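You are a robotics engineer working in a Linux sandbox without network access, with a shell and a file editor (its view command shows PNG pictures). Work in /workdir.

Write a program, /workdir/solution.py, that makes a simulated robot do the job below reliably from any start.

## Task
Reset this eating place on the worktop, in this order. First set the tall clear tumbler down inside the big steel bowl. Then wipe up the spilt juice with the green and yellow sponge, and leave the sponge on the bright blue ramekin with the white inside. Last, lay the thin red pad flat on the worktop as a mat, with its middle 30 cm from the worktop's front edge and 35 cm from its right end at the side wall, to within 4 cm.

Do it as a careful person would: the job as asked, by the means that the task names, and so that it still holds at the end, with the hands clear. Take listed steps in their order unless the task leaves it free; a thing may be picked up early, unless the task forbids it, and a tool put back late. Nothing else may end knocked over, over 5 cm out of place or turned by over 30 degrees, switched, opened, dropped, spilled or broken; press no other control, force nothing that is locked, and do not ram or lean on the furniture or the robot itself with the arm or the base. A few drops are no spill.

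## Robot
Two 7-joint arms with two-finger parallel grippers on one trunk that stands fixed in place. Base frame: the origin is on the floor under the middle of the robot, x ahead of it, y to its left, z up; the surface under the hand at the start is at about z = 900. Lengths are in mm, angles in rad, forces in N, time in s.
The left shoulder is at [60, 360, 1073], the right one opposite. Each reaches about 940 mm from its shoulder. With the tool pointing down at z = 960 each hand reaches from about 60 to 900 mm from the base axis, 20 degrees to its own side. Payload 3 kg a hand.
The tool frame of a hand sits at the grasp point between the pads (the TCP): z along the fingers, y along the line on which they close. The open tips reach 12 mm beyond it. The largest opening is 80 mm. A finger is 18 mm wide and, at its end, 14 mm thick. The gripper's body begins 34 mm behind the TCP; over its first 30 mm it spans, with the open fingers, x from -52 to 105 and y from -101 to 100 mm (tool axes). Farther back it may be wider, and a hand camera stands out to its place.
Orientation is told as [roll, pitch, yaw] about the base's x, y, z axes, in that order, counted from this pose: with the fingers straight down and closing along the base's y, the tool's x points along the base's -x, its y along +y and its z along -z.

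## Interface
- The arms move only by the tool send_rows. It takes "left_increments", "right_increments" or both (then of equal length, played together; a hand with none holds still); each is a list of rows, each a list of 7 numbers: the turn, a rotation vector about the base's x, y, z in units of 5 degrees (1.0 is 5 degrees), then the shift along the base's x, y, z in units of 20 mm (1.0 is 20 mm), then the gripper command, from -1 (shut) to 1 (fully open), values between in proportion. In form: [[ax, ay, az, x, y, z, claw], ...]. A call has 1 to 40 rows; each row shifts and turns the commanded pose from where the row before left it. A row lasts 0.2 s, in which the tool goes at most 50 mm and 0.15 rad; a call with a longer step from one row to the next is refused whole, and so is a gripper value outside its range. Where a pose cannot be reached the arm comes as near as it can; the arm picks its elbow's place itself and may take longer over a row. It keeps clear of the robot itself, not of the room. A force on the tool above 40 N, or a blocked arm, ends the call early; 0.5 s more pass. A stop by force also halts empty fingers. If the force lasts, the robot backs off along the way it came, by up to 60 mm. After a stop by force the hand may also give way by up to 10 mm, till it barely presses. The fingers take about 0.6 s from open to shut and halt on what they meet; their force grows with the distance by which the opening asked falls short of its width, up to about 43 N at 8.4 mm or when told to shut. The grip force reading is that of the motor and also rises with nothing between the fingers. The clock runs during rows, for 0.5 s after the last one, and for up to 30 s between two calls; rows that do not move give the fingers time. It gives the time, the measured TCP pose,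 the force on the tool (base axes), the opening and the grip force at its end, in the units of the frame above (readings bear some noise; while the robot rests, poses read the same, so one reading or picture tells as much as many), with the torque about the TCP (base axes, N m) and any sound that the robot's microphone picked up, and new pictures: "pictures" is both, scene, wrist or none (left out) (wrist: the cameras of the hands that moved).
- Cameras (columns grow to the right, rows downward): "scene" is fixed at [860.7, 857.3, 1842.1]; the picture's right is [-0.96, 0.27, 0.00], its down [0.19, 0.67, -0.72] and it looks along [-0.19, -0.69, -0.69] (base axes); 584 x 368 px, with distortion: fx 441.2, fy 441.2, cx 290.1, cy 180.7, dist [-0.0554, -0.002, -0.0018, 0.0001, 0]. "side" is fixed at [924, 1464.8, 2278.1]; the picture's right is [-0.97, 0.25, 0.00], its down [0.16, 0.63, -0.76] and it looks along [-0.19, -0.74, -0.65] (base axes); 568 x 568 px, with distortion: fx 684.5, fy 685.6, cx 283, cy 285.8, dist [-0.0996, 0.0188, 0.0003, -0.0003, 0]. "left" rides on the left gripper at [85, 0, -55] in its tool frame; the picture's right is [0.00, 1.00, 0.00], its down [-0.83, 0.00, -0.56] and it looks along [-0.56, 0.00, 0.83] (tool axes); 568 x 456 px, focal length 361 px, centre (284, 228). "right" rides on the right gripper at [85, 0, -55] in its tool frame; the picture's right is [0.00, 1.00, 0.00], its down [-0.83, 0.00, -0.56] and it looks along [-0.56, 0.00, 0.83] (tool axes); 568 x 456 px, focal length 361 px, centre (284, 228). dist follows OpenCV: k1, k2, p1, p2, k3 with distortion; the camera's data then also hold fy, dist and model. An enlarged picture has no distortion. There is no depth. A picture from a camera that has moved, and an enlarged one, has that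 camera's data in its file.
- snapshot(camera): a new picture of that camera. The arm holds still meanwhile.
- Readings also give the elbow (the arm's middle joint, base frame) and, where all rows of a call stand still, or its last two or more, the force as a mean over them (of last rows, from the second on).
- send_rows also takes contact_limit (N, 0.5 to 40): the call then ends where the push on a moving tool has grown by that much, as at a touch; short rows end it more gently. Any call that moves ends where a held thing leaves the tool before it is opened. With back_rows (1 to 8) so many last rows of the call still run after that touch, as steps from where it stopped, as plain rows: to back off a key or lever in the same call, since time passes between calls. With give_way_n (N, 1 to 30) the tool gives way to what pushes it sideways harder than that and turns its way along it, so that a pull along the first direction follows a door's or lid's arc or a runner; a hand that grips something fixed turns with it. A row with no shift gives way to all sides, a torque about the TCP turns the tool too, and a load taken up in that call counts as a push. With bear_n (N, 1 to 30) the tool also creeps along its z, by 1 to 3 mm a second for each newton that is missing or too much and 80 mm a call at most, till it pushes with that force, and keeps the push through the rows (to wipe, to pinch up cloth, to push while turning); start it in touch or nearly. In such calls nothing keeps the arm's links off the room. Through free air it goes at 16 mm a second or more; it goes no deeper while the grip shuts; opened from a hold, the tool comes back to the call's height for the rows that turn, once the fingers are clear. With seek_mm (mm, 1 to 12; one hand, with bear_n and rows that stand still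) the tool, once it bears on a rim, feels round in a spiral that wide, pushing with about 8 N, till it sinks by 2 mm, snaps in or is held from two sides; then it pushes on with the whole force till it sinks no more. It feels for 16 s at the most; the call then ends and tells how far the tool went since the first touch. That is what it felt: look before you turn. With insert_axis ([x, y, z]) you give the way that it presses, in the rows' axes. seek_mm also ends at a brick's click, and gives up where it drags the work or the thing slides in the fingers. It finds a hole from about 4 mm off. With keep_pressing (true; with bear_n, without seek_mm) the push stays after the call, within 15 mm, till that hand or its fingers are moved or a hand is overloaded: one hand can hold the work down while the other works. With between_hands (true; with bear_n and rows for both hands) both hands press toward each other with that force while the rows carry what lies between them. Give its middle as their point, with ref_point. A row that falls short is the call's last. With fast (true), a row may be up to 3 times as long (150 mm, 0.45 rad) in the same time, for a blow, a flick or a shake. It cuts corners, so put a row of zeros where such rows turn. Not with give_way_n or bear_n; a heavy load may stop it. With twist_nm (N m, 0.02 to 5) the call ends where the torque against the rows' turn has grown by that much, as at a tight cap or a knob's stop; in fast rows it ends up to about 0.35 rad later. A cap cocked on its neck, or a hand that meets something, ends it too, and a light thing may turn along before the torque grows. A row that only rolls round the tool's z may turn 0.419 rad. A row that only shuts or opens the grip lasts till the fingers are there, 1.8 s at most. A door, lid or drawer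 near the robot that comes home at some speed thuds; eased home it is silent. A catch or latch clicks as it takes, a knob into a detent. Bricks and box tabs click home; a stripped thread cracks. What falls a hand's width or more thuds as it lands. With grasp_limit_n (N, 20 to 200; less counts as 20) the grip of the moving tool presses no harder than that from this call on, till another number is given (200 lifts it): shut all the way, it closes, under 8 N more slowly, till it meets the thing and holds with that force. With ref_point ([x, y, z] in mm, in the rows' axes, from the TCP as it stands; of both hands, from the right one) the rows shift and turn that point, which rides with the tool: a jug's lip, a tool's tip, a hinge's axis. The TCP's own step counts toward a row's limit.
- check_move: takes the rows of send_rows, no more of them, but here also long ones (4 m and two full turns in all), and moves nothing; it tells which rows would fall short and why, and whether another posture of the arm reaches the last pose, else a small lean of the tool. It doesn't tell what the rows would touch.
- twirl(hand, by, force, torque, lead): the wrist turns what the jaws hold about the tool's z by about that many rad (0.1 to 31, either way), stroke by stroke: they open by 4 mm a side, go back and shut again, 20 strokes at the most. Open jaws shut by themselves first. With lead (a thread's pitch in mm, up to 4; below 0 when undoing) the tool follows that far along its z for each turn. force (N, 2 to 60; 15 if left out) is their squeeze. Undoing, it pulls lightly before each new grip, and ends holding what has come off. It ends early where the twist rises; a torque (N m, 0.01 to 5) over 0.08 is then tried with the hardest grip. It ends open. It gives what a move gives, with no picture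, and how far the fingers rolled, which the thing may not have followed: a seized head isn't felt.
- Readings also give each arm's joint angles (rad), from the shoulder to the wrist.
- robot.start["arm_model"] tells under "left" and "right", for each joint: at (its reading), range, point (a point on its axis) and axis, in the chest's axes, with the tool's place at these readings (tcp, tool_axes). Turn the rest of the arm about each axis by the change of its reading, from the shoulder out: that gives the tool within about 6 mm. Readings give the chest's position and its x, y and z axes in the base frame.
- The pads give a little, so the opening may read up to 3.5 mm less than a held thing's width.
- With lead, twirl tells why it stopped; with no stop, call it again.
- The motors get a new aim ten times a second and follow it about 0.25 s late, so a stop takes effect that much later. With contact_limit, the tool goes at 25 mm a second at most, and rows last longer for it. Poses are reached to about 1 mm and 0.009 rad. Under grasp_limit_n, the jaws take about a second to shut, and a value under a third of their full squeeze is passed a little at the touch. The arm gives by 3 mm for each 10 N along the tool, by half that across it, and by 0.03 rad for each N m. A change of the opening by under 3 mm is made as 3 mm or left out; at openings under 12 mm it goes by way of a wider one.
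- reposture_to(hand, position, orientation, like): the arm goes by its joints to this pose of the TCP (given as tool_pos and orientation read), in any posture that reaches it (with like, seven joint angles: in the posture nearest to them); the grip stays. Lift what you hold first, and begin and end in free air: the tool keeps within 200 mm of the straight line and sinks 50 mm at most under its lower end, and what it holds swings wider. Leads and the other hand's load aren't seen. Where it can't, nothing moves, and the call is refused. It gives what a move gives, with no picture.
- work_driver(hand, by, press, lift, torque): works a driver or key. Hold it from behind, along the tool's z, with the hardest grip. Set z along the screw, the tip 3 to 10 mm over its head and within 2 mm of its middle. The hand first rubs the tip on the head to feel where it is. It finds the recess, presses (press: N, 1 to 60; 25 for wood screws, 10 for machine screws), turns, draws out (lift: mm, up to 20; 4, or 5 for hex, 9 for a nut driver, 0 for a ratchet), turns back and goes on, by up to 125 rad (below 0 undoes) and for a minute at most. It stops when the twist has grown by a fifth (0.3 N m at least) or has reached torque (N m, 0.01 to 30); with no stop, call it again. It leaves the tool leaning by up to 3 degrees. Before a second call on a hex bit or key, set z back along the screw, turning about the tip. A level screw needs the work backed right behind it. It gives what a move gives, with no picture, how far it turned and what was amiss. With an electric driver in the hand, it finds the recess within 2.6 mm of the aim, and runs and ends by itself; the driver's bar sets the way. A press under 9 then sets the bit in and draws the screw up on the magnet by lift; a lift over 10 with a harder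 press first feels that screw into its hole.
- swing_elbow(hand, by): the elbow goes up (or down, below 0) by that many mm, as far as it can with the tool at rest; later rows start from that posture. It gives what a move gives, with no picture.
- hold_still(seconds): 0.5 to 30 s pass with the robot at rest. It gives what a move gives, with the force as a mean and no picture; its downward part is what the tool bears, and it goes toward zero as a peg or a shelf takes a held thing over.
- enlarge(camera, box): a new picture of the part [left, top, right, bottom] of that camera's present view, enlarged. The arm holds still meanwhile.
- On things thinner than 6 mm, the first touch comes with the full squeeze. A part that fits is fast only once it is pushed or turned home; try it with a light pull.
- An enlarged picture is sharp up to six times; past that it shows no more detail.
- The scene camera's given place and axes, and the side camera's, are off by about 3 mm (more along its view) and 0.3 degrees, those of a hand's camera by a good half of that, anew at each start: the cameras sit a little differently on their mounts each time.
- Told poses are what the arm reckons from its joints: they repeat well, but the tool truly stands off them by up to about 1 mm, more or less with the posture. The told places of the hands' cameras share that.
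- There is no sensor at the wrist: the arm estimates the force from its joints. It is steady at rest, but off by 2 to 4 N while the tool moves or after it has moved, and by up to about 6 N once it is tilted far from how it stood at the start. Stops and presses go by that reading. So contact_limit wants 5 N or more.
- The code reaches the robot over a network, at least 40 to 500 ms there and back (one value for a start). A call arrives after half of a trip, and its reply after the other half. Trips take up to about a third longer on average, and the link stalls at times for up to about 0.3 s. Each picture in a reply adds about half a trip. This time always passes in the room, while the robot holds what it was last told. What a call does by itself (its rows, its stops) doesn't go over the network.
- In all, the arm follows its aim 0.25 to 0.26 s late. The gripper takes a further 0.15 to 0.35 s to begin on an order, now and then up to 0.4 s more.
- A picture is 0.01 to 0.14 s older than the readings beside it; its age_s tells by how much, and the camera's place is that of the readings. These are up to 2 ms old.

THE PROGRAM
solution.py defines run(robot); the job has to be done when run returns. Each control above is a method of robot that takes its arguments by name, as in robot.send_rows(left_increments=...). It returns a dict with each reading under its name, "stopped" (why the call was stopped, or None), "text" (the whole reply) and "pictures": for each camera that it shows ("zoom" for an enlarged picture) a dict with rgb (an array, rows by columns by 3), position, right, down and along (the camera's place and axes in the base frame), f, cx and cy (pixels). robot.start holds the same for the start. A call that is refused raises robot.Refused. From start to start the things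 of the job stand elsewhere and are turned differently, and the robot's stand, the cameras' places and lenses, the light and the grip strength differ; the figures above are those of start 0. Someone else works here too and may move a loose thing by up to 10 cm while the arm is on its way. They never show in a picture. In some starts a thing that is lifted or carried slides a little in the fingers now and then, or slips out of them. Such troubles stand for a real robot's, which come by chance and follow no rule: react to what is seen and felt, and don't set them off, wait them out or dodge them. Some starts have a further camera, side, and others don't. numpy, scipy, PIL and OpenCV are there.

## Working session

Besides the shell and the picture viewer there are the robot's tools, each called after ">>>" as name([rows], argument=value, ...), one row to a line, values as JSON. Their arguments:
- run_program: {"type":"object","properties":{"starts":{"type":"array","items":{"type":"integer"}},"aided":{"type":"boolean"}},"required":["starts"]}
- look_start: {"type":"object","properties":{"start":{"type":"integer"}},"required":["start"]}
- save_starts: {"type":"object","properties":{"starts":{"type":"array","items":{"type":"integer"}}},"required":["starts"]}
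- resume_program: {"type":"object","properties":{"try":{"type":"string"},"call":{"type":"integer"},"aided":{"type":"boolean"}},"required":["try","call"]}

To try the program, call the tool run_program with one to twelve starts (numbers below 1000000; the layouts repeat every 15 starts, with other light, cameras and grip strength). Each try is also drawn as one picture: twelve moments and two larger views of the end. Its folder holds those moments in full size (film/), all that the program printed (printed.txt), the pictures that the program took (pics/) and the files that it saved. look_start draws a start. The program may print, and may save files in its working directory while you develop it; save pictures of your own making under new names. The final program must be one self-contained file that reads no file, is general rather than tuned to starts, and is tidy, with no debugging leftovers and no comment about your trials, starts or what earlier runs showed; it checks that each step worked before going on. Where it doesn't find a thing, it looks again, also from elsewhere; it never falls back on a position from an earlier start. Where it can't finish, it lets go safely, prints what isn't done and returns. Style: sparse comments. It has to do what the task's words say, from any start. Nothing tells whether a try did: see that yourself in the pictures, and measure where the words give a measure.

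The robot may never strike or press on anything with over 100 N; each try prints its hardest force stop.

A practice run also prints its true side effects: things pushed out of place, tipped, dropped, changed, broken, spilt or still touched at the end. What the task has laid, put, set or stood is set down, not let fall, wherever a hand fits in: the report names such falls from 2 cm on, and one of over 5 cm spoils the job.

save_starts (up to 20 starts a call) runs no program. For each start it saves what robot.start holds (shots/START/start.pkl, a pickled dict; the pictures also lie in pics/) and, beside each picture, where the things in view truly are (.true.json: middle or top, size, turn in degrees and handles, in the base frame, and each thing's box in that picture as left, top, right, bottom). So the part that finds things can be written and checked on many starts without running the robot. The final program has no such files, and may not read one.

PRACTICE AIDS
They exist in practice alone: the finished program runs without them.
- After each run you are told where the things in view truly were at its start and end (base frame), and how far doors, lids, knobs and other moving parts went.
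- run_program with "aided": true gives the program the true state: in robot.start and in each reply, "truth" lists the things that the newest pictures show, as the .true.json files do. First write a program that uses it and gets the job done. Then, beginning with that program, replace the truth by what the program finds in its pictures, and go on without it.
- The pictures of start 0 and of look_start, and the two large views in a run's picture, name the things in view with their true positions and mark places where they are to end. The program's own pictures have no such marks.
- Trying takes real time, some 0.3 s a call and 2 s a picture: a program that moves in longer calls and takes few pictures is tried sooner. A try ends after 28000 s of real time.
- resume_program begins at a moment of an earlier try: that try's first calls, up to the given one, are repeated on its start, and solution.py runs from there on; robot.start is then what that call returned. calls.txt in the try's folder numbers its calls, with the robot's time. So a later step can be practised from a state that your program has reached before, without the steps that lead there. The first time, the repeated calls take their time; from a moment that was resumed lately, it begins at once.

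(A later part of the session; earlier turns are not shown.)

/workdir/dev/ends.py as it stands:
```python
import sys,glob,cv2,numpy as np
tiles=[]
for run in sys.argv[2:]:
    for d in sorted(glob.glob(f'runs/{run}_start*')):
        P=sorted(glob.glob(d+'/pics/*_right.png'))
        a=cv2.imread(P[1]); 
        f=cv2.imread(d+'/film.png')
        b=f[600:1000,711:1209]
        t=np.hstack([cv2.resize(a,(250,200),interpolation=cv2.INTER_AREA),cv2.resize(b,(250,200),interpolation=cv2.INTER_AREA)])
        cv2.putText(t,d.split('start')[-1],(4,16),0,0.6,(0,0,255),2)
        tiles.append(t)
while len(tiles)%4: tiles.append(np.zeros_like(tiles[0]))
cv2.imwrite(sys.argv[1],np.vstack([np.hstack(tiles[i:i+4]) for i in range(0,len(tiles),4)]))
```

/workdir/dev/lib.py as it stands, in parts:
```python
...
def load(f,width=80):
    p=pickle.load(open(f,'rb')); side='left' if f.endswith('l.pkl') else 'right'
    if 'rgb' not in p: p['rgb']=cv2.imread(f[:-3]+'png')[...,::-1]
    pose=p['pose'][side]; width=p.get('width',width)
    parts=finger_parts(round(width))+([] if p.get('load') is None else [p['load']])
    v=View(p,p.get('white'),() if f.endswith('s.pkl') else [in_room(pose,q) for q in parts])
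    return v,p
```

```bash
cd /workdir && sed -n 900,1262p solution.py
```

```text
        lack = 30 - worktop.inset(in_room(pose, hand_body()))[:, 1].min()
        return shifted(pose, at_height(max(lack, 0) * worktop.normals[1], 0.0))

    def travel(self, goal):
        self.arm.move(*self.way_to(goal), step=30 if self.held else 45)

    def lower(self, rest, beyond):
        """Feels the way down to a pose, and past it by so much, and tells how far over it the hand stopped."""
        self.arm.move(shifted(rest, [0, 0, 22]), step=20)
        for force in (5, 8):
            if not self.arm.feel(shifted(rest, [0, 0, -beyond]), force) or self.arm.pose[2] < rest[2] + 4:
                break
        return self.arm.pose[2] - rest[2]

    def still_held(self):
        self.arm.pause()
        if self.holds(SPONGE):
            return self.arm.squeeze > 2.5
        return self.held is not None and 63 < self.arm.width < 75

    def lift(self, hold):
        self.held = hold
        self.arm.pause()
        self.arm.move(shifted(self.arm.pose, [0, 0, 30]), step=10)
        if not self.still_held():
            raise Setback("the hand came up empty")

    def release(self):
        tumbler, self.held = self.holds(GLASS), None
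        self.arm.grip(OPEN)
        self.arm.move(drawn_in(backed(self.arm.pose, 70) if tumbler else shifted(self.arm.pose, [0, 0, 60])), step=15)

    def free_place(self, name):
        """A way to set the held thing on a free, dry part of the worktop, its length pointing at the shoulder."""
        middle = self.known["worktop"].place(220, 330)
        options = []
        for xy, turn in product(grid(middle - 120, middle + 120, 60).reshape(-1, 2), (0, 180, 150, 30)):
            rest = self.held.pose(xy, TOP, bearing(xy - SHOULDER[:2]) + turn)
            cost = length(xy - middle) / 20 + 5 * (turn % 180 > 0) + abs(rest[5] - self.arm.pose[5]) / 60
            wet = length(self.known["spill"] - xy).min() < 60
            options.append(Option(cost + 20 * wet, [shifted(rest, [0, 0, 70]), rest], OPEN))
        return self.must_choose(options, ignore=[name])

    def set_aside(self):
        """Sets down what the hand holds. A tumbler may have swung in the fingers and is first brought upright."""
        name = "sponge" if self.holds(SPONGE) else "tumbler"
        for looks_left in reversed(range(4)):
            hover, rest = self.free_place(name).poses
            self.travel(hover)
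            if name == "sponge" or not looks_left:
                break
            lean = held_lean(self.arm.view(), self.arm.pose)
            if abs(lean - self.held.lean) < 7:
                break
            self.held = tumbler_hold(lean)
        self.lower(rest, 8)
        self.known[name] = self.held.slab(rest) if name == "sponge" else self.held.slab(rest).xy
        self.release()

    def drag_plan(self, name, slab, aims):
        """A way to slide a slab to one of these aims, each a cost, a place and a turn."""
        least = min(2 if slab.size is LYING_GLASS else 4, self.gap(slab.solid(), ignore=[name]) - 1)
        options = []
        for cost, aim, turn in aims:
            gap = min(self.gap(stage.solid(), ignore=[name]) for stage in slab.stages(aim, turn))
            if gap < least or self.known["worktop"].inset(aim)[0] < 45:
                continue
            for effort, opening, hold, behind in drag_holds(slab, aim, turn):
                back = behind * unit(bearing(slab.xy - aim))
                start, end = hold.pose(slab.xy + back, TOP, slab.yaw), hold.pose(aim + back, TOP, slab.yaw + turn)
                end[5] = start[5] + turn
                hover = drawn_in(sighting(start, at_height(slab.xy, TOP), 260 * SIGHTS[0]))
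                extra = max(0, 12 - gap) + effort + abs(hold.lean) / 8 + abs(start[5] - self.arm.pose[5]) / 60
                options.append(Option(cost + extra, [hover, shifted(start, [0, 0, 50]), start, end], opening, hold))
        return self.must_choose(options, ignore=[name])

    def drag(self, name, aims):
        """Presses the fingertips on a slab and slides it along the worktop to the best of these (cost, place) aims."""
        option = self.approach(name, lambda slab: self.drag_plan(name, slab, [(*aim, 0) for aim in aims]))
        _, over, start, end = option.poses
        self.arm.opening = option.opening
        self.arm.move(over, step=25)
        stopped_over = self.lower(start, 6)
        if -5 < stopped_over < 4:
            level = [0, 0, min(stopped_over, 0) - 1 - option.hold.size[2] / 8]
            self.arm.move(shifted(start, level), shifted(end, level), step=5, contact_limit=20)
            self.known[name] = option.hold.slab(end)
        self.arm.move(shifted(self.arm.pose, [0, 0, 25]), step=10)
        self.arm.opening = OPEN

    def survey(self):
        self.left_arm.move(LEFT_PARK)
        self.seek("worktop")
        self.look("tumbler", "spill")
        self.travel(SURVEY[1])
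        self.look()
        for name in ("bowl", "ramekin", "sponge", "pad", "spill", "tumbler"):
            if name not in self.known:
                self.seek(name)

    def tumbler_grasp(self, place):
        grasps = lying_grasps if isinstance(place, Slab) else standing_grasps
        return self.must_choose(grasps(place), ignore=["tumbler"])

    def bowl_descent(self, xy):
        options = []
        for turn in (0, -20, 15, -40):
            rest = self.held.pose(xy, TOP + BOWL_FLOOR, bearing(xy - SHOULDER[:2]) + 180 + turn)
            options.append(Option(abs(turn), [shifted(rest, [0, 0, BOWL[-1, 1] + 28]), rest], OPEN))
        return self.must_choose(options, ignore=["tumbler", "bowl"])

    def tumbler_slide(self, slab):
        """A way to slide a tumbler on its side, past the juice, to where the hand can take it by the rim."""
        aims, spill = [], at_height(self.known["spill"][::7], TOP)
        for distance, angle, turn in product((60, 120, 180), range(0, 360, 30), (0, 40, -40, 80, -80)):
            *way, end = slab.stages(slab.xy + distance * unit(angle), turn)
            far = abs(length(end.xy - SHOULDER[:2]) - 620)
            if length(end.xy - SHOULDER[:2]) < max(700, length(slab.xy - SHOULDER[:2])):
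                grasp = min(40, *(self.full_cost(option, ["tumbler"]) for option in lying_grasps(end)))
                wet = min(gap_to_slab(spill, stage._replace(foot=TOP - 30)) for stage in (*way, end)) < 15
                aims.append((grasp + far / 12 + distance / 40 + abs(turn) / 20 + 50 * wet, end.xy, turn))
        return self.drag_plan("tumbler", slab, aims)

    def free_tumbler(self):
        """Slides a tumbler that lies on its side; if it is gripped, with its foot raised enough to pass the pad."""
        option = self.approach("tumbler", self.tumbler_slide)
        _, over, start, end = option.poses
        self.arm.opening = option.opening
        self.arm.move(over, step=25)
        if self.lower(start, 0) < 8:
            if option.opening == OPEN:
                self.arm.grip(0, grasp_limit_n=30)
                self.arm.feel(shifted(self.arm.pose, [0, 0, PAD[2]]), 15)
                self.arm.feel(shifted(end, [0, 0, PAD[2] + 2]), 15)
                self.arm.feel(shifted(self.arm.pose, [0, 0, -PAD[2]]))
            else:
                self.arm.feel(end, 15)
            self.known["tumbler"] = option.hold.slab(self.arm.pose)
        self.release()

    def take_tumbler(self):
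        for _ in range(3):
            place = self.seek("tumbler")
            if not isinstance(place, Slab) or self.choose(lying_grasps(place), ignore=["tumbler"]):
                break
            self.free_tumbler()
        option = self.approach("tumbler", self.tumbler_grasp)
        place, (hover, grasp) = self.known["tumbler"], option.poses[-2:]
        lying = isinstance(place, Slab)
        self.arm.move(hover, backed(grasp, 45), step=15)
        if self.arm.feel(grasp, 7) and length(self.arm.pose[:3] - grasp[:3]) > (12 if lying else 4):
            raise Setback("the fingers met something")
        if not lying and "tumbler" in self.look("tumbler") and moved(place, self.known["tumbler"], 12):
            self.arm.move(hover, step=15)
            raise Setback("the tumbler has been moved")
        self.arm.grip(0, grasp_limit_n=30)
        if self.arm.width < 63:
            self.release()
            raise Setback("the fingers did not close on the tumbler's rim")
        self.lift(option.hold)

    def set_in_bowl(self):
        hover, rest = self.approach("bowl", self.bowl_descent).poses
        self.known.pop("tumbler", None)
        self.arm.move(hover, shifted(rest, [0, 0, 45]), step=20)
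        self.confirm("bowl", find_bowl)
        if self.lower(rest, 8) > 20:
            raise Setback("the tumbler stopped short of the bowl's floor")
        self.release()

    def stands_in_bowl(self):
        bowl = self.known["bowl"]
        holding = tumbler_hold(35).pose(bowl, TOP + BOWL_FLOOR, bearing(bowl - SHOULDER[:2]) + 180)
        self.travel(drawn_in(backed(holding, 70)))
        self.look()
        return glass_ring(self.latest, self.known["bowl"]) > 0.042

    def move_tumbler(self):
        for _ in range(3):
            if not self.held and "tumbler" in self.known:
                self.take_tumbler()
            if isinstance(self.known.get("tumbler"), Slab):
                self.set_aside()
        if self.held:
            self.set_in_bowl()
        if not self.stands_in_bowl():
            self.travel(SURVEY[0])
            if "tumbler" not in self.look("tumbler"):
                print("The tumbler was let go over the bowl, but is not seen to stand in it.")
            elif length(middle_of(self.known["tumbler"]) - self.known["bowl"]) > BOWL[-1, 0]:
                raise Setback("the tumbler is not in the bowl")

    def shortfall(self, hold):
        """By how much the arm is too short to lay a sponge, so held, on the middle of the ramekin."""
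        xy = self.known["ramekin"]
        yaws = bearing(xy - SHOULDER[:2]) + np.arange(-90, 181, 30)
        return max(0, min(stretch(hold.pose(xy, RIM + 30, yaw)) for yaw in yaws) - REACH + 3)

    def sponge_grasps(self, sponge, for_ramekin):
        options = []
        for offset, lean in product((0, 12, -12, 24, 33), (0, 15, -15, 30, 45, 55)):
            if (offset > 20 or lean > 40) and not for_ramekin:
                continue
            hold = Hold(SPONGE, offset, TIPS_OVER_FOOT + tip_depth(lean), lean)
            cost = abs(offset) / 3 + abs(lean) / 4 + min(5 * self.shortfall(hold), 100 if for_ramekin else 8)
            for flip, skew in product((0, 180), (0, 7, -7, 14, -14)):
                hold = hold._replace(skew=skew)
                grasp = hold.pose(sponge.xy, sponge.foot, sponge.yaw + flip)
                extra = abs(skew) / 2 + abs(grasp[5] - self.arm.pose[5]) / 60
                options.append(Option(cost + extra, [shifted(grasp, [0, 0, 80]), grasp], OPEN, hold))
        return options

    def free_sponge(self):
        """Slides the sponge away from whatever keeps the hand from it."""
        sponge = self.known["sponge"]
        aims = []
        for distance, angle in product((40, 70, 100), range(0, 360, 30)):
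            aim = sponge.xy + distance * unit(angle)
            grasp = Hold(SPONGE, 0, TIPS_OVER_FOOT + tip_depth(0), 0).pose(aim, TOP, sponge.yaw)
            aims.append((distance / 20 - min(self.gap(in_room(grasp, hand_body()), ignore=["sponge"]), 30), aim))
        self.drag("sponge", sorted(aims, key=lambda aim: aim[0])[:12])

    def take_sponge(self, for_ramekin):
        grasps = partial(self.sponge_grasps, for_ramekin=for_ramekin)
        self.arm.opening = OPEN
        for _ in range(4):
            sponge = self.seek("sponge")
            if sponge.size is ON_EDGE:
                yellow_side = 55 * unit(sponge.yaw + 90)
                self.drag("sponge", [(0, sponge.xy + yellow_side), (50, sponge.xy - yellow_side)])
            elif self.choose(grasps(sponge), ignore=["sponge"]):
                break
            else:
                self.free_sponge()
        option = self.approach("sponge", lambda sponge: self.must_choose(grasps(sponge), ignore=["sponge"]))
        if self.lower(option.poses[1], 0) > 4:
            raise Setback("the fingers met something")
        self.arm.grip(SPONGE_OPENING)
        self.lift(option.hold)

    def juice_left(self):
        """The wet points at and round the spill, from as many views as it takes to see all of it."""
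        unseen = spill = self.known["spill"]
        places = grid(spill.min(0) - 30, spill.max(0) + 30, 2.0)
        wet = np.zeros(places.shape[:2], bool)
        for distance in (330, 420, 330, 420, 330):
            self.travel(self.lookout(unseen[length(unseen - unseen.mean(0)).argmin()], self.arm.pose[5], distance))
            self.look()
            wet |= wet_map(self.latest, places)
            unseen = unseen[~self.latest.sees(at_height(unseen, TOP))]
            if not len(unseen):
                self.known["spill"] = np.concatenate([spill, places[wet]])
                return places[wet]
        raise Setback("the spill is not to be seen")

    def wipe(self, wet):
        options = []
        for inset, yaw in product((0, 16, 32), range(0, 360, 15)):
            poses = [self.held.pose(xy, TOP, yaw) for xy in lanes(wet, yaw, inset)]
            cost = len(poses) + inset ** 2 / 32 + abs(poses[0][5] - self.arm.pose[5]) / 30
            options.append(Option(cost, [shifted(poses[0], [0, 0, 60]), *poses], SPONGE_OPENING))
        hover, first, *rest = self.must_choose(options, ignore=["sponge"]).poses
        self.travel(hover)
        level = [0, 0, max(self.lower(first, 6) - 5, 4 - TIPS_OVER_FOOT)]
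        self.arm.move(*(shifted(pose, level) for pose in (first, *rest)), step=12)
        self.known["sponge"] = self.held.slab(rest[-1])
        self.lift(self.held)

    def wipe_juice(self):
        if not self.held:
            if self.had_setback:
                self.travel(SURVEY[0])
                self.look("spill")
            self.take_sponge(for_ramekin=False)
        for wipes in range(5):
            wet = self.juice_left()
            if len(wet) <= FEW_DROPS * max(wipes, 1) ** 2:
                return
            self.wipe(wet)
        self.set_aside()
        raise Setback("some juice remains")

    def ramekin_descents(self, xy, least_room=-np.inf):
        options, sight = [], self.held.sight()
        for yaw, (aside, angle) in product(range(0, 360, 10), [(0, 0), *product((5, 10), range(0, 360, 45))]):
            rest = self.held.pose(xy + aside * unit(angle), RIM, yaw)
            room = gap_to_slab(at_height(self.clutter, CLUTTER_TOP), self.held.slab(rest))
            if room > least_room:
                hover = sighting(rest, at_height(xy, RIM), 250 * sight)
                cost = aside ** 2 / 6 + 2 * max(0, 18 - room) + abs(rest[5] - self.arm.pose[5]) / 60
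                options.append(Option(cost, [drawn_in(hover), drawn_in(shifted(rest, [0, 0, 35])), rest], OPEN))
        return options

    def park_sponge(self):
        ramekin, both = self.seek("ramekin"), ["sponge", "ramekin"]
        if self.held and not self.choose(self.ramekin_descents(ramekin, least_room=4), both):
            self.set_aside()
        if not self.held:
            self.take_sponge(for_ramekin=True)
        _, over, rest = self.approach("ramekin", lambda xy: self.must_choose(self.ramekin_descents(xy), both)).poses
        self.arm.move(over, step=20)
        stopped_over = self.lower(rest, 14)
        self.confirm("ramekin", find_ramekin)
        if stopped_over < -12:
            raise Setback("the ramekin is not under the sponge")
        self.arm.move(shifted(rest, [0, 0, max(stopped_over, 2)]))
        self.known["sponge"] = self.held.slab(rest)
        self.release()
        sponge = self.seek("sponge")
        if sponge.foot == TOP or length(sponge.xy - self.known["ramekin"]) > 22:
            raise Setback("the sponge does not lie squarely on the ramekin")

    def lay_pad(self):
        goal = self.known["worktop"].place(MAT_FROM_FRONT, MAT_FROM_WALL)
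        asides = [(0, 0), *product((12, 24, 100), range(0, 360, 45))]
        aims = [(distance, goal + distance * unit(angle)) for distance, angle in asides]
        for drags in range(5):
            if length(goal - self.seek("pad").xy) <= (14 if drags < 3 else 30):
                return
            self.drag("pad", aims)
        raise Setback("the pad is not at its place")

    def recover(self):
        self.had_setback = True
        if self.held and not self.still_held():
            self.held = None
            self.arm.grip(OPEN)
        self.arm.move(drawn_in(shifted(self.arm.pose, [0, 0, max(0, CRUISE - self.arm.pose[2])])), step=20)
        if not self.held:
            self.arm.opening = OPEN
            self.travel(SURVEY[0])

    def attempt(self, name, step, refused):
        for tries in range(6):
            try:
                if tries:
                    self.recover()
                step()
                return True
            except (Setback, refused) as trouble:
                print(f"{name}: {trouble}")
        return False

    def withdraw(self):
        if self.held:
            self.recover()
        if self.held:
            self.set_aside()
        self.arm.opening = OPEN
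        self.travel(SURVEY[0])


def run(robot):
    job = Job(robot)
    parts = {"find the things": job.survey,
             "set the tumbler in the bowl": job.move_tumbler,
             "wipe up the juice": job.wipe_juice,
             "leave the sponge on the ramekin": job.park_sponge,
             "lay the pad in its place": job.lay_pad}
    undone = list(dropwhile(lambda name: job.attempt(name, parts[name], robot.Refused), parts))
    if not job.attempt("take the hand clear", job.withdraw, robot.Refused):
        undone.append("take the hand clear")
    print("Not done: " + "; ".join(undone) if undone else "All done.")
```

```bash
cd /workdir && cat > dev/unused.py <<'E'
import ast,re,sys
src=open('/workdir/solution.py').read()
t=ast.parse(src)
names=set()
for n in ast.walk(t):
    if isinstance(n,(ast.FunctionDef,ast.ClassDef)): names.add(n.name)
    elif isinstance(n,ast.Name) and isinstance(n.ctx,ast.Store): names.add(n.id)
    elif isinstance(n,ast.alias): names.add((n.asname or n.name).split('.')[0])
    elif isinstance(n,ast.arg): names.add(n.arg)
    elif isinstance(n,ast.Attribute) and isinstance(n.ctx,ast.Store): names.add(n.attr)
for nm in sorted(names):
    if len(re.findall(r'\b'+nm+r'\b',src))<2: print('unused',nm)
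# unused locals / args
for f in ast.walk(t):
    if isinstance(f,ast.FunctionDef):
        st={n.id for n in ast.walk(f) if isinstance(n,ast.Name) and isinstance(n.ctx,ast.Store)}|{a.arg for a in f.args.args}
        ld={n.id for n in ast.walk(f) if isinstance(n,ast.Name) and isinstance(n.ctx,ast.Load)}
        u=st-ld-{'_','self'}
        if u: print(f.name,u)
E
python dev/unused.py; cp solution.py dev/solution_v047.py; mkdir -p dev/bak047; cp dev/p[0-9]_*.py dev/bak047/
```

```text
unused run
```

>>> run_program(starts=[6000,6001,6002,6003,6004,6005,6006,6007,6008,6009,6010,6011])

```text
start 6000: the program ran to its end; ended at 184 s after 124 calls; force stops 0; side effects: none; picture: runs/047_start6000/film.png
truly, at the start (base frame, mm): cut glass tumbler middle [756.0, -277.0, 959.0], turned 153.0 degrees; steel mixing bowl middle [508.0, 276.0, 953.0], turned -77.0 degrees; sponge middle [571.0, 74.0, 916.0]; ramekin middle [700.0, 20.0, 923.0], turned -90.0 degrees; scouring pad middle [537.0, -334.0, 905.0], turned 161.0 degrees; right end of the worktop top [965.0, -320.0, 900.0], turned -90.0 degrees; oil bottle cap middle [820.0, 285.0, 1113.0], turned -80.0 degrees; yellow egg separator middle [720.0, 138.0, 944.0], turned -115.0 degrees; clean floral bowl middle [730.0, 160.0, 928.0], turned -90.0 degrees; salt pot middle [700.0, 285.0, 920.0], turned -90.0 degrees; oil bottle middle [820.0, 285.0, 1009.0], turned -80.0 degrees; lemon juice jug middle [715.0, 395.0, 940.0], turned 110.0 degrees
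truly, at the end (base frame, mm): cut glass tumbler middle [507.0, 274.0, 962.0], turned -159.0 degrees; steel mixing bowl middle [508.0, 276.0, 953.0], turned -77.0 degrees; sponge middle [703.0, 19.0, 962.0]; ramekin middle [700.0, 20.0, 923.0], turned -90.0 degrees; scouring pad middle [700.0, -196.0, 905.0], turned 161.0 degrees; right end of the worktop top [965.0, -320.0, 900.0], turned -90.0 degrees
truly, parts that move: dial turns from 0 (shut) to 355 (open) degrees: 0 at the start, 0 to 0 on the way, 0 at the end; kitchen scale tare button slides from 0 (shut) to 2 (open) mm: -0 at the start, -0 to -0 on the way, -0 at the end
All done.

start 6001: the program ran to its end; ended at 187 s after 122 calls; force stops 0; side effects: none; picture: runs/047_start6001/film.png
truly, at the start (base frame, mm): cut glass tumbler middle [729.0, -216.0, 959.0], turned -50.0 degrees; steel mixing bowl middle [530.0, 170.0, 953.0], turned -90.0 degrees; sponge middle [577.0, -6.0, 916.0]; ramekin middle [700.0, 20.0, 923.0], turned -90.0 degrees; scouring pad middle [460.0, -332.0, 905.0], turned 54.0 degrees; right end of the worktop top [965.0, -320.0, 900.0], turned -90.0 degrees; oil bottle cap middle [820.0, 285.0, 1113.0], turned -80.0 degrees; yellow egg separator middle [720.0, 138.0, 944.0], turned -115.0 degrees; clean floral bowl middle [730.0, 160.0, 928.0], turned -90.0 degrees; salt pot middle [700.0, 285.0, 920.0], turned -90.0 degrees; oil bottle middle [820.0, 285.0, 1009.0], turned -80.0 degrees
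truly, at the end (base frame, mm): cut glass tumbler middle [528.0, 167.0, 962.0], turned -14.0 degrees; steel mixing bowl middle [530.0, 170.0, 953.0], turned -90.0 degrees; sponge middle [699.0, 16.0, 962.0]; ramekin middle [700.0, 20.0, 923.0], turned -90.0 degrees; scouring pad middle [698.0, -192.0, 905.0], turned 54.0 degrees; right end of the worktop top [965.0, -320.0, 900.0], turned -90.0 degrees
truly, parts that move: dial turns from 0 (shut) to 355 (open) degrees: 0 at the start, 0 to 0 on the way, 0 at the end; kitchen scale tare button slides from 0 (shut) to 2 (open) mm: -0 at the start, -0 to -0 on the way, -0 at the end
All done.

start 6002: the program ran to its end; ended at 225 s after 119 calls; force stops 0; side effects: none; picture: runs/047_start6002/film.png
truly, at the start (base frame, mm): cut glass tumbler middle [898.0, -296.0, 959.0], turned -146.0 degrees; steel mixing bowl middle [541.0, 168.0, 953.0], turned 94.0 degrees; sponge middle [534.0, -37.0, 916.0]; ramekin middle [750.0, 20.0, 923.0], turned -90.0 degrees; scouring pad middle [714.0, -360.0, 905.0], turned -113.0 degrees; right end of the worktop top [1015.0, -320.0, 900.0], turned -90.0 degrees; oil bottle cap middle [870.0, 285.0, 1113.0], turned -80.0 degrees; yellow egg separator middle [770.0, 138.0, 944.0], turned -115.0 degrees; clean floral bowl middle [780.0, 160.0, 928.0], turned -90.0 degrees; salt pot middle [750.0, 285.0, 920.0], turned -90.0 degrees; oil bottle middle [870.0, 285.0, 1009.0], turned -80.0 degrees; lemon juice jug middle [765.0, 395.0, 940.0], turned 110.0 degrees
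truly, at the end (base frame, mm): cut glass tumbler middle [537.0, 164.0, 962.0], turned -103.0 degrees; steel mixing bowl middle [541.0, 168.0, 953.0], turned 94.0 degrees; sponge middle [750.0, 16.0, 962.0]; ramekin middle [750.0, 20.0, 923.0], turned -90.0 degrees; scouring pad middle [752.0, -200.0, 905.0], turned -113.0 degrees; right end of the worktop top [1015.0, -320.0, 900.0], turned -90.0 degrees
truly, parts that move: dial turns from 0 (shut) to 355 (open) degrees: 0 at the start, 0 to 0 on the way, 0 at the end; kitchen scale tare button slides from 0 (shut) to 2 (open) mm: -0 at the start, -0 to -0 on the way, -0 at the end
All done.

start 6003: the program ran to its end; ended at 216 s after 138 calls; force stops 1, the hardest at 40 N; side effects: none; picture: runs/047_start6003/film.png
truly, at the start (base frame, mm): cut glass tumbler middle [764.0, -226.0, 959.0], turned -38.0 degrees; steel mixing bowl middle [504.0, 157.0, 953.0], turned -179.0 degrees; sponge middle [461.0, -49.0, 916.0]; ramekin middle [733.0, -39.0, 923.0], turned -170.0 degrees; scouring pad middle [606.0, -412.0, 905.0], turned -128.0 degrees; right end of the worktop top [965.0, -320.0, 900.0], turned -90.0 degrees; yellow egg separator middle [720.0, 138.0, 944.0], turned -115.0 degrees; oil bottle cap middle [820.0, 285.0, 1113.0], turned -80.0 degrees; clean floral bowl middle [730.0, 160.0, 928.0], turned -90.0 degrees; salt pot middle [700.0, 285.0, 920.0], turned -90.0 degrees; oil bottle middle [820.0, 285.0, 1009.0], turned -80.0 degrees
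truly, at the end (base frame, mm): cut glass tumbler middle [502.0, 153.0, 962.0], turned 0.0 degrees; steel mixing bowl middle [504.0, 157.0, 953.0], turned -179.0 degrees; sponge middle [735.0, -38.0, 962.0]; ramekin middle [733.0, -39.0, 923.0], turned -170.0 degrees; scouring pad middle [701.0, -200.0, 905.0], turned -129.0 degrees; right end of the worktop top [965.0, -320.0, 900.0], turned -90.0 degrees
truly, parts that move: dial turns from 0 (shut) to 355 (open) degrees: 0 at the start, 0 to 0 on the way, 0 at the end; kitchen scale tare button slides from 0 (shut) to 2 (open) mm: -0 at the start, -0 to -0 on the way, -0 at the end
lay the pad in its place: stopped in row 5 (right hand): the force on the tool passed its limit at 40 N (the readings are from after the stop); the commanded pose is now the measured one
All done.

start 6004: the program ran to its end; ended at 220 s after 127 calls; force stops 0; side effects: none; picture: runs/047_start6004/film.png
truly, at the start (base frame, mm): cut glass tumbler middle [881.0, -288.0, 959.0], turned 40.0 degrees; steel mixing bowl middle [580.0, 170.0, 953.0], turned -90.0 degrees; sponge middle [548.0, -54.0, 916.0]; ramekin middle [750.0, 20.0, 923.0], turned -90.0 degrees; scouring pad middle [548.0, -359.0, 905.0], turned 143.0 degrees; right end of the worktop top [1015.0, -320.0, 900.0], turned -90.0 degrees
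truly, at the end (base frame, mm): cut glass tumbler middle [579.0, 166.0, 962.0], turned 76.0 degrees; steel mixing bowl middle [580.0, 170.0, 953.0], turned -90.0 degrees; sponge middle [751.0, 15.0, 962.0]; ramekin middle [750.0, 20.0, 923.0], turned -90.0 degrees; scouring pad middle [751.0, -196.0, 905.0], turned 144.0 degrees; right end of the worktop top [1015.0, -320.0, 900.0], turned -90.0 degrees
truly, parts that move: dial turns from 0 (shut) to 355 (open) degrees: 0 at the start, 0 to 0 on the way, 0 at the end; kitchen scale tare button slides from 0 (shut) to 2 (open) mm: -0 at the start, -0 to -0 on the way, -0 at the end
All done.

start 6005: the program ran to its end; ended at 328 s after 168 calls; force stops 0; side effects: none; picture: runs/047_start6005/film.png
truly, at the start (base frame, mm): cut glass tumbler middle [733.0, -303.0, 959.0], turned -119.0 degrees; steel mixing bowl middle [530.0, 120.0, 953.0], turned -90.0 degrees; sponge middle [588.0, -81.0, 916.0]; ramekin middle [717.0, -77.0, 923.0], turned 18.0 degrees; scouring pad middle [507.0, -387.0, 905.0], turned -12.0 degrees; right end of the worktop top [965.0, -370.0, 900.0], turned -90.0 degrees; oil bottle cap middle [820.0, 235.0, 1113.0], turned -80.0 degrees; yellow egg separator middle [720.0, 88.0, 944.0], turned -115.0 degrees; clean floral bowl middle [730.0, 110.0, 928.0], turned -90.0 degrees
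truly, at the end (base frame, mm): cut glass tumbler middle [526.0, 115.0, 962.0], turned -83.0 degrees; steel mixing bowl middle [530.0, 120.0, 953.0], turned -90.0 degrees; sponge middle [716.0, -75.0, 962.0]; ramekin middle [717.0, -77.0, 923.0], turned 18.0 degrees; scouring pad middle [701.0, -250.0, 905.0], turned -13.0 degrees; right end of the worktop top [965.0, -370.0, 900.0], turned -90.0 degrees
truly, parts that move: dial turns from 0 (shut) to 355 (open) degrees: 0 at the start, 0 to 0 on the way, 0 at the end; kitchen scale tare button slides from 0 (shut) to 2 (open) mm: -0 at the start, -0 to -0 on the way, -0 at the end
set the tumbler in the bowl: stopped in row 5 (right hand): the held thing left the tool; the commanded pose is now the measured one
set the tumbler in the bowl: stopped in row 4 (right hand): the held thing left the tool; the commanded pose is now the measured one
All done.

start 6006: the program ran to its end; ended at 209 s after 124 calls; force stops 0; side effects: none; picture: runs/047_start6006/film.png
truly, at the start (base frame, mm): cut glass tumbler middle [705.0, -389.0, 959.0], turned -168.0 degrees; steel mixing bowl middle [530.0, 120.0, 953.0], turned -90.0 degrees; sponge middle [603.0, -92.0, 916.0]; ramekin middle [766.0, -111.0, 923.0], turned -170.0 degrees; scouring pad middle [536.0, -400.0, 905.0], turned -2.0 degrees; right end of the worktop top [965.0, -370.0, 900.0], turned -90.0 degrees; oil bottle cap middle [820.0, 235.0, 1113.0], turned -80.0 degrees; yellow egg separator middle [720.0, 88.0, 944.0], turned -115.0 degrees; clean floral bowl middle [730.0, 110.0, 928.0], turned -90.0 degrees; salt pot middle [700.0, 235.0, 920.0], turned -90.0 degrees; oil bottle middle [820.0, 235.0, 1009.0],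 turned -80.0 degrees
truly, at the end (base frame, mm): cut glass tumbler middle [529.0, 122.0, 962.0], turned -114.0 degrees; steel mixing bowl middle [530.0, 120.0, 953.0], turned -90.0 degrees; sponge middle [769.0, -111.0, 962.0]; ramekin middle [766.0, -111.0, 923.0], turned -170.0 degrees; scouring pad middle [696.0, -248.0, 905.0], turned -2.0 degrees; right end of the worktop top [965.0, -370.0, 900.0], turned -90.0 degrees
truly, parts that move: dial turns from 0 (shut) to 355 (open) degrees: 0 at the start, 0 to 0 on the way, 0 at the end; kitchen scale tare button slides from 0 (shut) to 2 (open) mm: -0 at the start, -0 to -0 on the way, -0 at the end
All done.

start 6007: the program ran to its end; ended at 236 s after 146 calls; force stops 0; side effects: none; picture: runs/047_start6007/film.png
truly, at the start (base frame, mm): cut glass tumbler middle [826.0, -238.0, 959.0], turned 76.0 degrees; steel mixing bowl middle [580.0, 170.0, 953.0], turned -90.0 degrees; sponge middle [541.0, -8.0, 916.0]; ramekin middle [849.0, -34.0, 923.0], turned -88.0 degrees; scouring pad middle [520.0, -264.0, 905.0], turned 66.0 degrees; right end of the worktop top [1015.0, -320.0, 900.0], turned -90.0 degrees
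truly, at the end (base frame, mm): cut glass tumbler middle [576.0, 166.0, 962.0], turned 122.0 degrees; steel mixing bowl middle [580.0, 170.0, 953.0], turned -90.0 degrees; sponge middle [851.0, -32.0, 962.0]; ramekin middle [849.0, -34.0, 923.0], turned -88.0 degrees; scouring pad middle [744.0, -203.0, 905.0], turned 67.0 degrees; right end of the worktop top [1015.0, -320.0, 900.0], turned -90.0 degrees
truly, parts that move: dial turns from 0 (shut) to 355 (open) degrees: 0 at the start, 0 to 0 on the way, 0 at the end; kitchen scale tare button slides from 0 (shut) to 2 (open) mm: -0 at the start, -0 to -0 on the way, -0 at the end
All done.

start 6008: the program ran to its end; ended at 252 s after 149 calls; force stops 0; side effects: none; picture: runs/047_start6008/film.png
truly, at the start (base frame, mm): cut glass tumbler middle [811.0, -203.0, 959.0], turned -128.0 degrees; steel mixing bowl middle [530.0, 170.0, 953.0], turned -90.0 degrees; sponge middle [535.0, 6.0, 916.0]; ramekin middle [700.0, 20.0, 923.0], turned -90.0 degrees; scouring pad middle [484.0, -248.0, 905.0], turned 3.0 degrees; right end of the worktop top [965.0, -320.0, 900.0], turned -90.0 degrees; oil bottle cap middle [820.0, 285.0, 1113.0], turned -80.0 degrees; yellow egg separator middle [720.0, 138.0, 944.0], turned -115.0 degrees; clean floral bowl middle [730.0, 160.0, 928.0], turned -90.0 degrees; salt pot middle [700.0, 285.0, 920.0], turned -90.0 degrees; oil bottle middle [820.0, 285.0, 1009.0], turned -80.0 degrees; lemon juice jug middle [715.0, 395.0, 940.0], turned 110.0 degrees
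truly, at the end (base frame, mm): cut glass tumbler middle [529.0, 167.0, 962.0], turned -100.0 degrees; steel mixing bowl middle [530.0, 170.0, 953.0], turned -90.0 degrees; sponge middle [702.0, 16.0, 962.0]; ramekin middle [700.0, 20.0, 923.0], turned -90.0 degrees; scouring pad middle [698.0, -196.0, 905.0], turned 3.0 degrees; right end of the worktop top [965.0, -320.0, 900.0], turned -90.0 degrees
truly, parts that move: dial turns from 0 (shut) to 355 (open) degrees: 0 at the start, 0 to 0 on the way, 0 at the end; kitchen scale tare button slides from 0 (shut) to 2 (open) mm: -0 at the start, -0 to -0 on the way, -0 at the end
All done.

start 6009: the program ran to its end; ended at 206 s after 123 calls; force stops 0; side effects: none; picture: runs/047_start6009/film.png
truly, at the start (base frame, mm): cut glass tumbler middle [803.0, -354.0, 959.0], turned 80.0 degrees; steel mixing bowl middle [503.0, 247.0, 953.0], turned 164.0 degrees; sponge middle [455.0, -89.0, 916.0]; ramekin middle [700.0, -30.0, 923.0], turned -90.0 degrees; scouring pad middle [467.0, -474.0, 905.0], turned -49.0 degrees; right end of the worktop top [965.0, -370.0, 900.0], turned -90.0 degrees; yellow egg separator middle [720.0, 88.0, 944.0], turned -115.0 degrees; oil bottle cap middle [820.0, 235.0, 1113.0], turned -80.0 degrees; clean floral bowl middle [730.0, 110.0, 928.0], turned -90.0 degrees; salt pot middle [700.0, 235.0, 920.0], turned -90.0 degrees; oil bottle middle [820.0, 235.0, 1009.0], turned -80.0 degrees; lemon juice jug middle [715.0, 345.0, 940.0], turned 110.0 degrees
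truly, at the end (base frame, mm): cut glass tumbler middle [504.0, 245.0, 962.0], turned 134.0 degrees; steel mixing bowl middle [503.0, 247.0, 953.0], turned 164.0 degrees; sponge middle [699.0, -36.0, 962.0]; ramekin middle [700.0, -30.0, 923.0], turned -90.0 degrees; scouring pad middle [701.0, -243.0, 905.0], turned -50.0 degrees; right end of the worktop top [965.0, -370.0, 900.0], turned -90.0 degrees
truly, parts that move: dial turns from 0 (shut) to 355 (open) degrees: 0 at the start, 0 to 0 on the way, 0 at the end; kitchen scale tare button slides from 0 (shut) to 2 (open) mm: -0 at the start, -0 to -0 on the way, -0 at the end
All done.

start 6010: the program ran to its end; ended at 191 s after 123 calls; force stops 0; side effects: none; picture: runs/047_start6010/film.png
truly, at the start (base frame, mm): cut glass tumbler middle [778.0, -183.0, 959.0], turned -123.0 degrees; steel mixing bowl middle [562.0, 175.0, 953.0], turned -90.0 degrees; sponge middle [571.0, -15.0, 916.0]; ramekin middle [750.0, 20.0, 923.0], turned -90.0 degrees; scouring pad middle [555.0, -437.0, 905.0], turned -32.0 degrees; right end of the worktop top [1015.0, -320.0, 900.0], turned -90.0 degrees
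truly, at the end (base frame, mm): cut glass tumbler middle [560.0, 170.0, 962.0], turned -90.0 degrees; steel mixing bowl middle [562.0, 175.0, 953.0], turned -90.0 degrees; sponge middle [750.0, 13.0, 962.0]; ramekin middle [750.0, 20.0, 923.0], turned -90.0 degrees; scouring pad middle [745.0, -207.0, 905.0], turned -31.0 degrees; right end of the worktop top [1015.0, -320.0, 900.0], turned -90.0 degrees
truly, parts that move: dial turns from 0 (shut) to 355 (open) degrees: 0 at the start, 0 to 0 on the way, 0 at the end; kitchen scale tare button slides from 0 (shut) to 2 (open) mm: -0 at the start, -0 to -0 on the way, -0 at the end
All done.

start 6011: the program ran to its end; ended at 219 s after 121 calls; force stops 0; side effects: none; picture: runs/047_start6011/film.png
truly, at the start (base frame, mm): cut glass tumbler middle [889.0, -309.0, 959.0], turned -7.0 degrees; steel mixing bowl middle [615.0, 205.0, 953.0], turned 83.0 degrees; sponge middle [553.0, -23.0, 916.0]; ramekin middle [801.0, -28.0, 923.0], turned -127.0 degrees; scouring pad middle [641.0, -410.0, 905.0], turned -43.0 degrees; right end of the worktop top [1065.0, -320.0, 900.0], turned -90.0 degrees
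truly, at the end (base frame, mm): cut glass tumbler middle [613.0, 206.0, 962.0], turned 35.0 degrees; steel mixing bowl middle [615.0, 205.0, 953.0], turned 83.0 degrees; sponge middle [802.0, -25.0, 962.0]; ramekin middle [801.0, -28.0, 923.0], turned -127.0 degrees; scouring pad middle [803.0, -198.0, 905.0], turned -43.0 degrees; right end of the worktop top [1065.0, -320.0, 900.0], turned -90.0 degrees
truly, parts that move: dial turns from 0 (shut) to 355 (open) degrees: 0 at the start, 0 to 0 on the way, 0 at the end; kitchen scale tare button slides from 0 (shut) to 2 (open) mm: -0 at the start, -0 to -0 on the way, -0 at the end
All done.
```

```bash
cd /workdir && cut -c1-260 runs/047_start6003/calls.txt | tail -45; ls runs/047_start6003 runs/047_start6003/pics | head -80; python dev/ends.py dev/ends047.png 047
```

```text
94 138.1 s send_rows
95 139.9 s send_rows
96 140.0 s snapshot
97 143.0 s send_rows
98 144.4 s send_rows
99 144.5 s snapshot
100 146.0 s check_move
101 148.4 s send_rows
102 149.8 s send_rows
103 149.9 s snapshot
104 152.1 s send_rows
105 153.1 s send_rows
106 155.3 s send_rows
107 156.9 s send_rows
108 159.3 s send_rows
109 160.5 s send_rows
110 163.7 s send_rows
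111 166.2 s send_rows
112 168.1 s send_rows
113 170.5 s send_rows
114 170.6 s snapshot
115 172.7 s check_move
116 175.8 s send_rows
117 178.0 s send_rows
118 178.1 s snapshot
119 180.4 s send_rows
120 181.4 s send_rows
121 183.7 s send_rows
122 191.5 s send_rows
123 192.5 s send_rows
124 193.7 s send_rows
125 195.9 s send_rows
126 196.0 s snapshot
127 197.8 s check_move
128 200.0 s send_rows
129 200.1 s snapshot
130 202.8 s send_rows
131 203.8 s send_rows
132 205.9 s send_rows
133 207.7 s send_rows
134 208.9 s send_rows
135 211.1 s send_rows
136 211.2 s snapshot
137 214.3 s send_rows
138 215.6 s send_rows
runs/047_start6003:
calls.txt
film
film.png
pics
printed.txt
solution.py

runs/047_start6003/pics:
000_left.json
000_left.png
000_right.json
000_right.png
000_scene.json
000_scene.png
000_side.json
000_side.png
006_right.json
006_right.png
007_right.json
007_right.png
011_right.json
011_right.png
014_right.json
014_right.png
024_right.json
024_right.png
028_right.json
028_right.png
042_right.json
042_right.png
045_left.json
045_left.png
046_scene.json
046_scene.png
053_right.json
053_right.png
057_right.json
057_right.png
063_right.json
063_right.png
076_right.json
076_right.png
098_right.json
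098_right.png
102_right.json
102_right.png
106_right.json
106_right.png
111_left.json
111_left.png
112_scene.json
112_scene.png
117_right.json
117_right.png
121_right.json
121_right.png
125_right.json
125_right.png
139_right.json
139_right.png
143_right.json
143_right.png
153_right.json
153_right.png
156_right.json
156_right.png
164_right.json
164_right.png
```

View /workdir/runs/047_start6003/film.png

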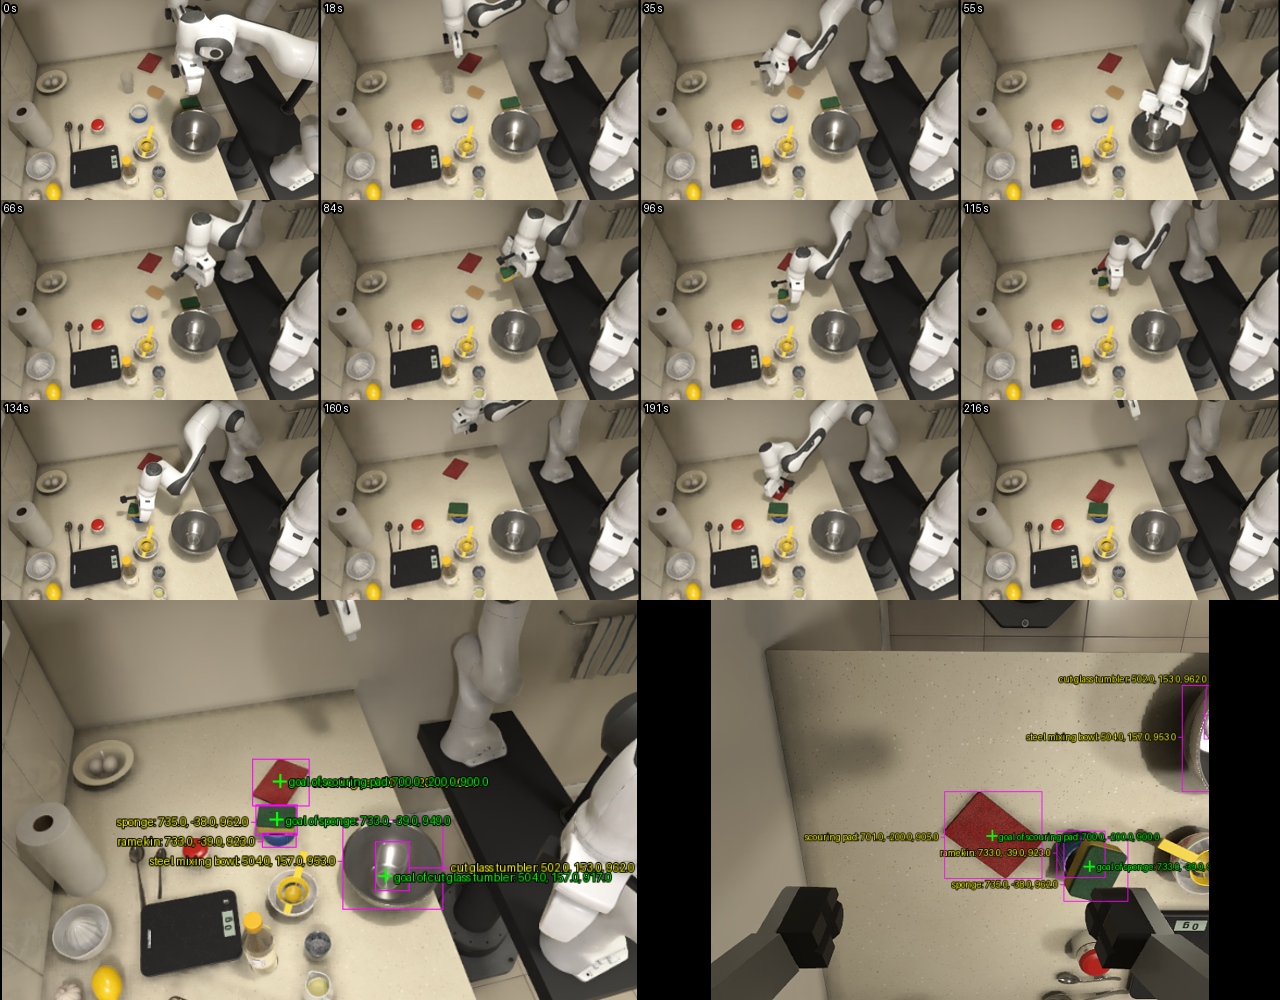

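```bash
cd /workdir && cat dev/mk.sh dev/r6.py dev/show.sh; cat dev/z_log.py; for n in 117 121 125 139 143; do python -c "
import json;d=json.load(open('runs/047_start6003/pics/${n}_right.json'));print($n,{k:(v if not isinstance(v,list) else [round(x,2) for x in v]) for k,v in d.items() if k in('position','right','down','along','t')})"; done; ls runs/047_start6003/film
```

```text
#!/bin/sh
cd /workdir; sh dev/build.sh log >/dev/null; echo "PARTS = $1" >> solution.py; cat dev/r6.py >> solution.py; [ -n "$2" ] && cat $2 >> solution.py; true

def run(robot):
    spy = Spy(robot)
    spy.start = dict(robot.start, pictures={**robot.snapshot(camera="right")["pictures"], **robot.snapshot(camera="left")["pictures"]})
    job = Job(spy); was = job.arm.pose[:2] + [20, -20]
    job.recover(); job.seek("worktop"); job.look("spill"); job.travel(SURVEY[1]); job.look()
    parts = [("tumbler", job.move_tumbler), ("wipe", job.wipe_juice), ("park", job.park_sponge), ("pad", job.lay_pad), ("clear", job.withdraw)]
    if PARTS[0] == 0: job.known["tumbler"] = was
    if "spill" not in job.known: job.seek("spill")
    for k in PARTS:
        name, step = parts[k]
        ok = job.attempt(name, step, robot.Refused); print(name, ok)
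        if not ok: break
    log("elbow min y", spy.elbow)
#!/bin/sh
grep "choose\|contact_limit\|truth moved cut\|truth moved scour\|look ('tumbler\|==\|!!\|juice\|held lean\|elbow\|stopped\|fall short" /workdir/runs/$1/log.txt | sed 's/np.float64//g; s/array//g; s/ el \[.*q3 [-0-9.]*//; s/  */ /g; s/cut glass //' | awk '/truth moved tumbler/{t=$0; next} {if(t)print t; t=""; print}' | cut -c1-${2:-170}


# ---- development logging
import pickle, time as _time
np.set_printoptions(suppress=True, precision=1, linewidth=220)
NAMES = {"tumbler": "cut glass tumbler", "bowl": "steel mixing bowl", "ramekin": "ramekin", "sponge": "sponge", "pad": "scouring pad"}
LOG = open("log.txt", "w", buffering=1)
def log(*a): print(*a, file=LOG)
class Spy:
    def __init__(self, robot):
        self.robot, self.start, self.Refused = robot, robot.start, robot.Refused
        self.truth, self.n, self.k, self.t, self.elbow = {}, 0, 0, 0, 0
        self.take(robot.start)
    def take(self, r):
        self.t = r.get("t", self.t)
        if "right_elbow" in r: self.elbow = min(self.elbow, r["right_elbow"][1])
        for t in r.get("truth") or []:
            old = self.truth.get(t["name"])
            if old and t["name"] != "egg" and "centre" in t and length(np.array(t["centre"]) - old["centre"]) > 3:
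                log("      truth moved", t["name"], old["centre"], "->", t["centre"], "tilt", t.get("tilt"))
            self.truth[t["name"]] = t
        return r
    def send_rows(self, **k):
        self.n += 1
        side = "left" if "left_increments" in k else "right"
        r = self.robot.send_rows(**k)
        opts = {a: b for a, b in k.items() if a not in ("pictures", side + "_increments")}
        log(f"{self.n:3d} t={r['t']} {side[0]} rows {len(k[side + '_increments'])}", opts, r[side + "_tool_pos"], np.degrees(r[side + "_orientation"]).round(), "F", r[side + "_force"], "w", r[side + "_gripper_width"], "gf", r[side + "_finger_force"], "el", r[side + "_elbow"], "q3", r[side + "_joint angles"][2], (r["stopped"] or "")[:110], r.get("sound", ""))
        return self.take(r)
    def check_move(self, **k):
        self.n += 1
        r = self.robot.check_move(**k)
        log(f"{self.n:3d} check", len(list(k.values())[0]), r["text"][:200].replace("\n", " "))
        return r
    def hold_still(self, **k):
        self.n += 1
        r = self.robot.hold_still(**k)
        log(f"{self.n:3d} still F", r["right_force"], "M", r["right_moment"], "w", r["right_gripper_width"], "gf", r["right_finger_force"])
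        return self.take(r)
    def reposture_to(self, **k):
        self.n += 1
        try: r = self.robot.reposture_to(**k)
        except self.Refused as e: log(f"{self.n:3d} REFUSED reposture", e); raise
        log(f"{self.n:3d} t={r['t']} repo", k["hand"], r[k["hand"] + "_tool_pos"], "el", r[k["hand"] + "_elbow"], "q3", r[k["hand"] + "_joint angles"][2], r["stopped"] or "")
        return self.take(r)
    def snapshot(self, camera):
        self.n += 1
        r = self.take(self.robot.snapshot(camera=camera))
        self.picture = r["pictures"][camera]
        if camera == "scene":
            name = f"v{self.k:02d}s"; cv2.imwrite(name + ".png", self.picture["rgb"][..., ::-1])
            pickle.dump(dict({a: b for a, b in self.picture.items() if a != "rgb"}, truth=dict(self.truth), pose={"right": np.zeros(6)}), open(name + ".pkl", "wb"))
        return r
_view = Arm.view
def _spy_view(self, load=None):
    v = _view(self, load); s = self.robot; s.k += 1
    name = f"v{s.k:02d}" + ("l" if self.side == "left" else "")
    cv2.imwrite(name + ".png", s.picture["rgb"][..., ::-1])
    pickle.dump(dict({a: b for a, b in s.picture.items() if a != "rgb"}, truth=dict(s.truth), pose={self.side: self.pose}, width=self.width, white=self.white, load=load), open(name + ".pkl", "wb"))
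    log(f"{s.n:3d} picture", name)
    return v
Arm.view = _spy_view
_look = Job.look
def _spy_look(self, *also):
    t0 = _time.process_time(); found = _look(self, *also); T = self.arm.robot.truth; out = []
    for n in found:
        xy = None if n == "worktop" else middle_of(self.known[n])
        out.append(n + (f"(yaw {self.known[n].yaw})" if n == "tumbler" and isinstance(self.known[n], Slab) else "") + (str(xy - T[NAMES[n]]["centre"][:2]) if n in NAMES and NAMES[n] in T else "@" + str(xy if xy is not None else self.known[n].offsets)))
    log("      look", also, " ".join(out), f"{_time.process_time() - t0:.1f}s")
    return found
Job.look = _spy_look
_choose = Job.choose
def _spy_choose(self, options, ignore=()):
    options = list(options); t0 = _time.process_time(); o = _choose(self, options, ignore)
    log("      choose", len(options), o and (round(o.cost, 1), o.poses[-1], o.opening, o.hold and o.hold[1:], "gap", round(self.clearance(o, ignore), 1)), f"{_time.process_time() - t0:.1f}s")
    return o
Job.choose = _spy_choose
_left = Job.juice_left
def _spy_left(self):
    w = _left(self); log("      juice", len(w), w.mean(0) if len(w) else ""); return w
Job.juice_left = _spy_left
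_stands = glass_ring
def glass_ring(view, bowl):
    s = _stands(view, bowl); log("      stands in", s); return s
_lean = held_lean
def held_lean(view, pose):
    l = _lean(view, pose); log("      held lean", l, "hand", round(-pose[3:5] @ unit(pose[5]))); return l
_confirm = Job.confirm
def _spy_confirm(self, name, find):
    def f(view):
        xy, s = (fit_bowl if name == "bowl" else fit_ramekin)(view); log("      confirm", name, None if xy is None else xy - self.known[name], round(s, 2)); return find(view)
    return _confirm(self, name, f)
Job.confirm = _spy_confirm
_attempt = Job.attempt
def _spy_attempt(self, name, step, refused):
    def logged():
        log("==", name)
        try: step()
        except (Setback, refused) as e: log("!!", e); raise
    return _attempt(self, name, logged, refused)
Job.attempt = _spy_attempt
_run = run
def run(robot):
    spy = Spy(robot); _run(spy); log("elbow min y", spy.elbow)
117 {'position': [824.8, -81.1, 1264.7], 'right': [-0.1, -0.99, -0.11], 'down': [-0.92, 0.04, 0.4], 'along': [-0.39, 0.14, -0.91]}
121 {'position': [744.1, -438.0, 1243.9], 'right': [-0.35, -0.94, 0.0], 'down': [-0.77, 0.29, 0.56], 'along': [-0.53, 0.2, -0.83]}
125 {'position': [632.4, -475.7, 1150.6], 'right': [-0.93, -0.37, 0.0], 'down': [-0.34, 0.86, 0.38], 'along': [-0.14, 0.35, -0.93]}
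139 {'position': [456.2, -412.5, 1243.7], 'right': [-0.01, 1.0, 0.0], 'down': [0.83, 0.0, 0.56], 'along': [0.56, 0.0, -0.83]}
143 {'position': [644.8, -335.6, 1150.4], 'right': [0.63, 0.77, 0.0], 'down': [0.72, -0.59, 0.38], 'along': [0.29, -0.24, -0.93]}
00_0s.png
01_18s.png
02_35s.png
03_55s.png
04_66s.png
05_84s.png
06_96s.png
07_115s.png
08_134s.png
09_160s.png
10_191s.png
11_216s.png
```

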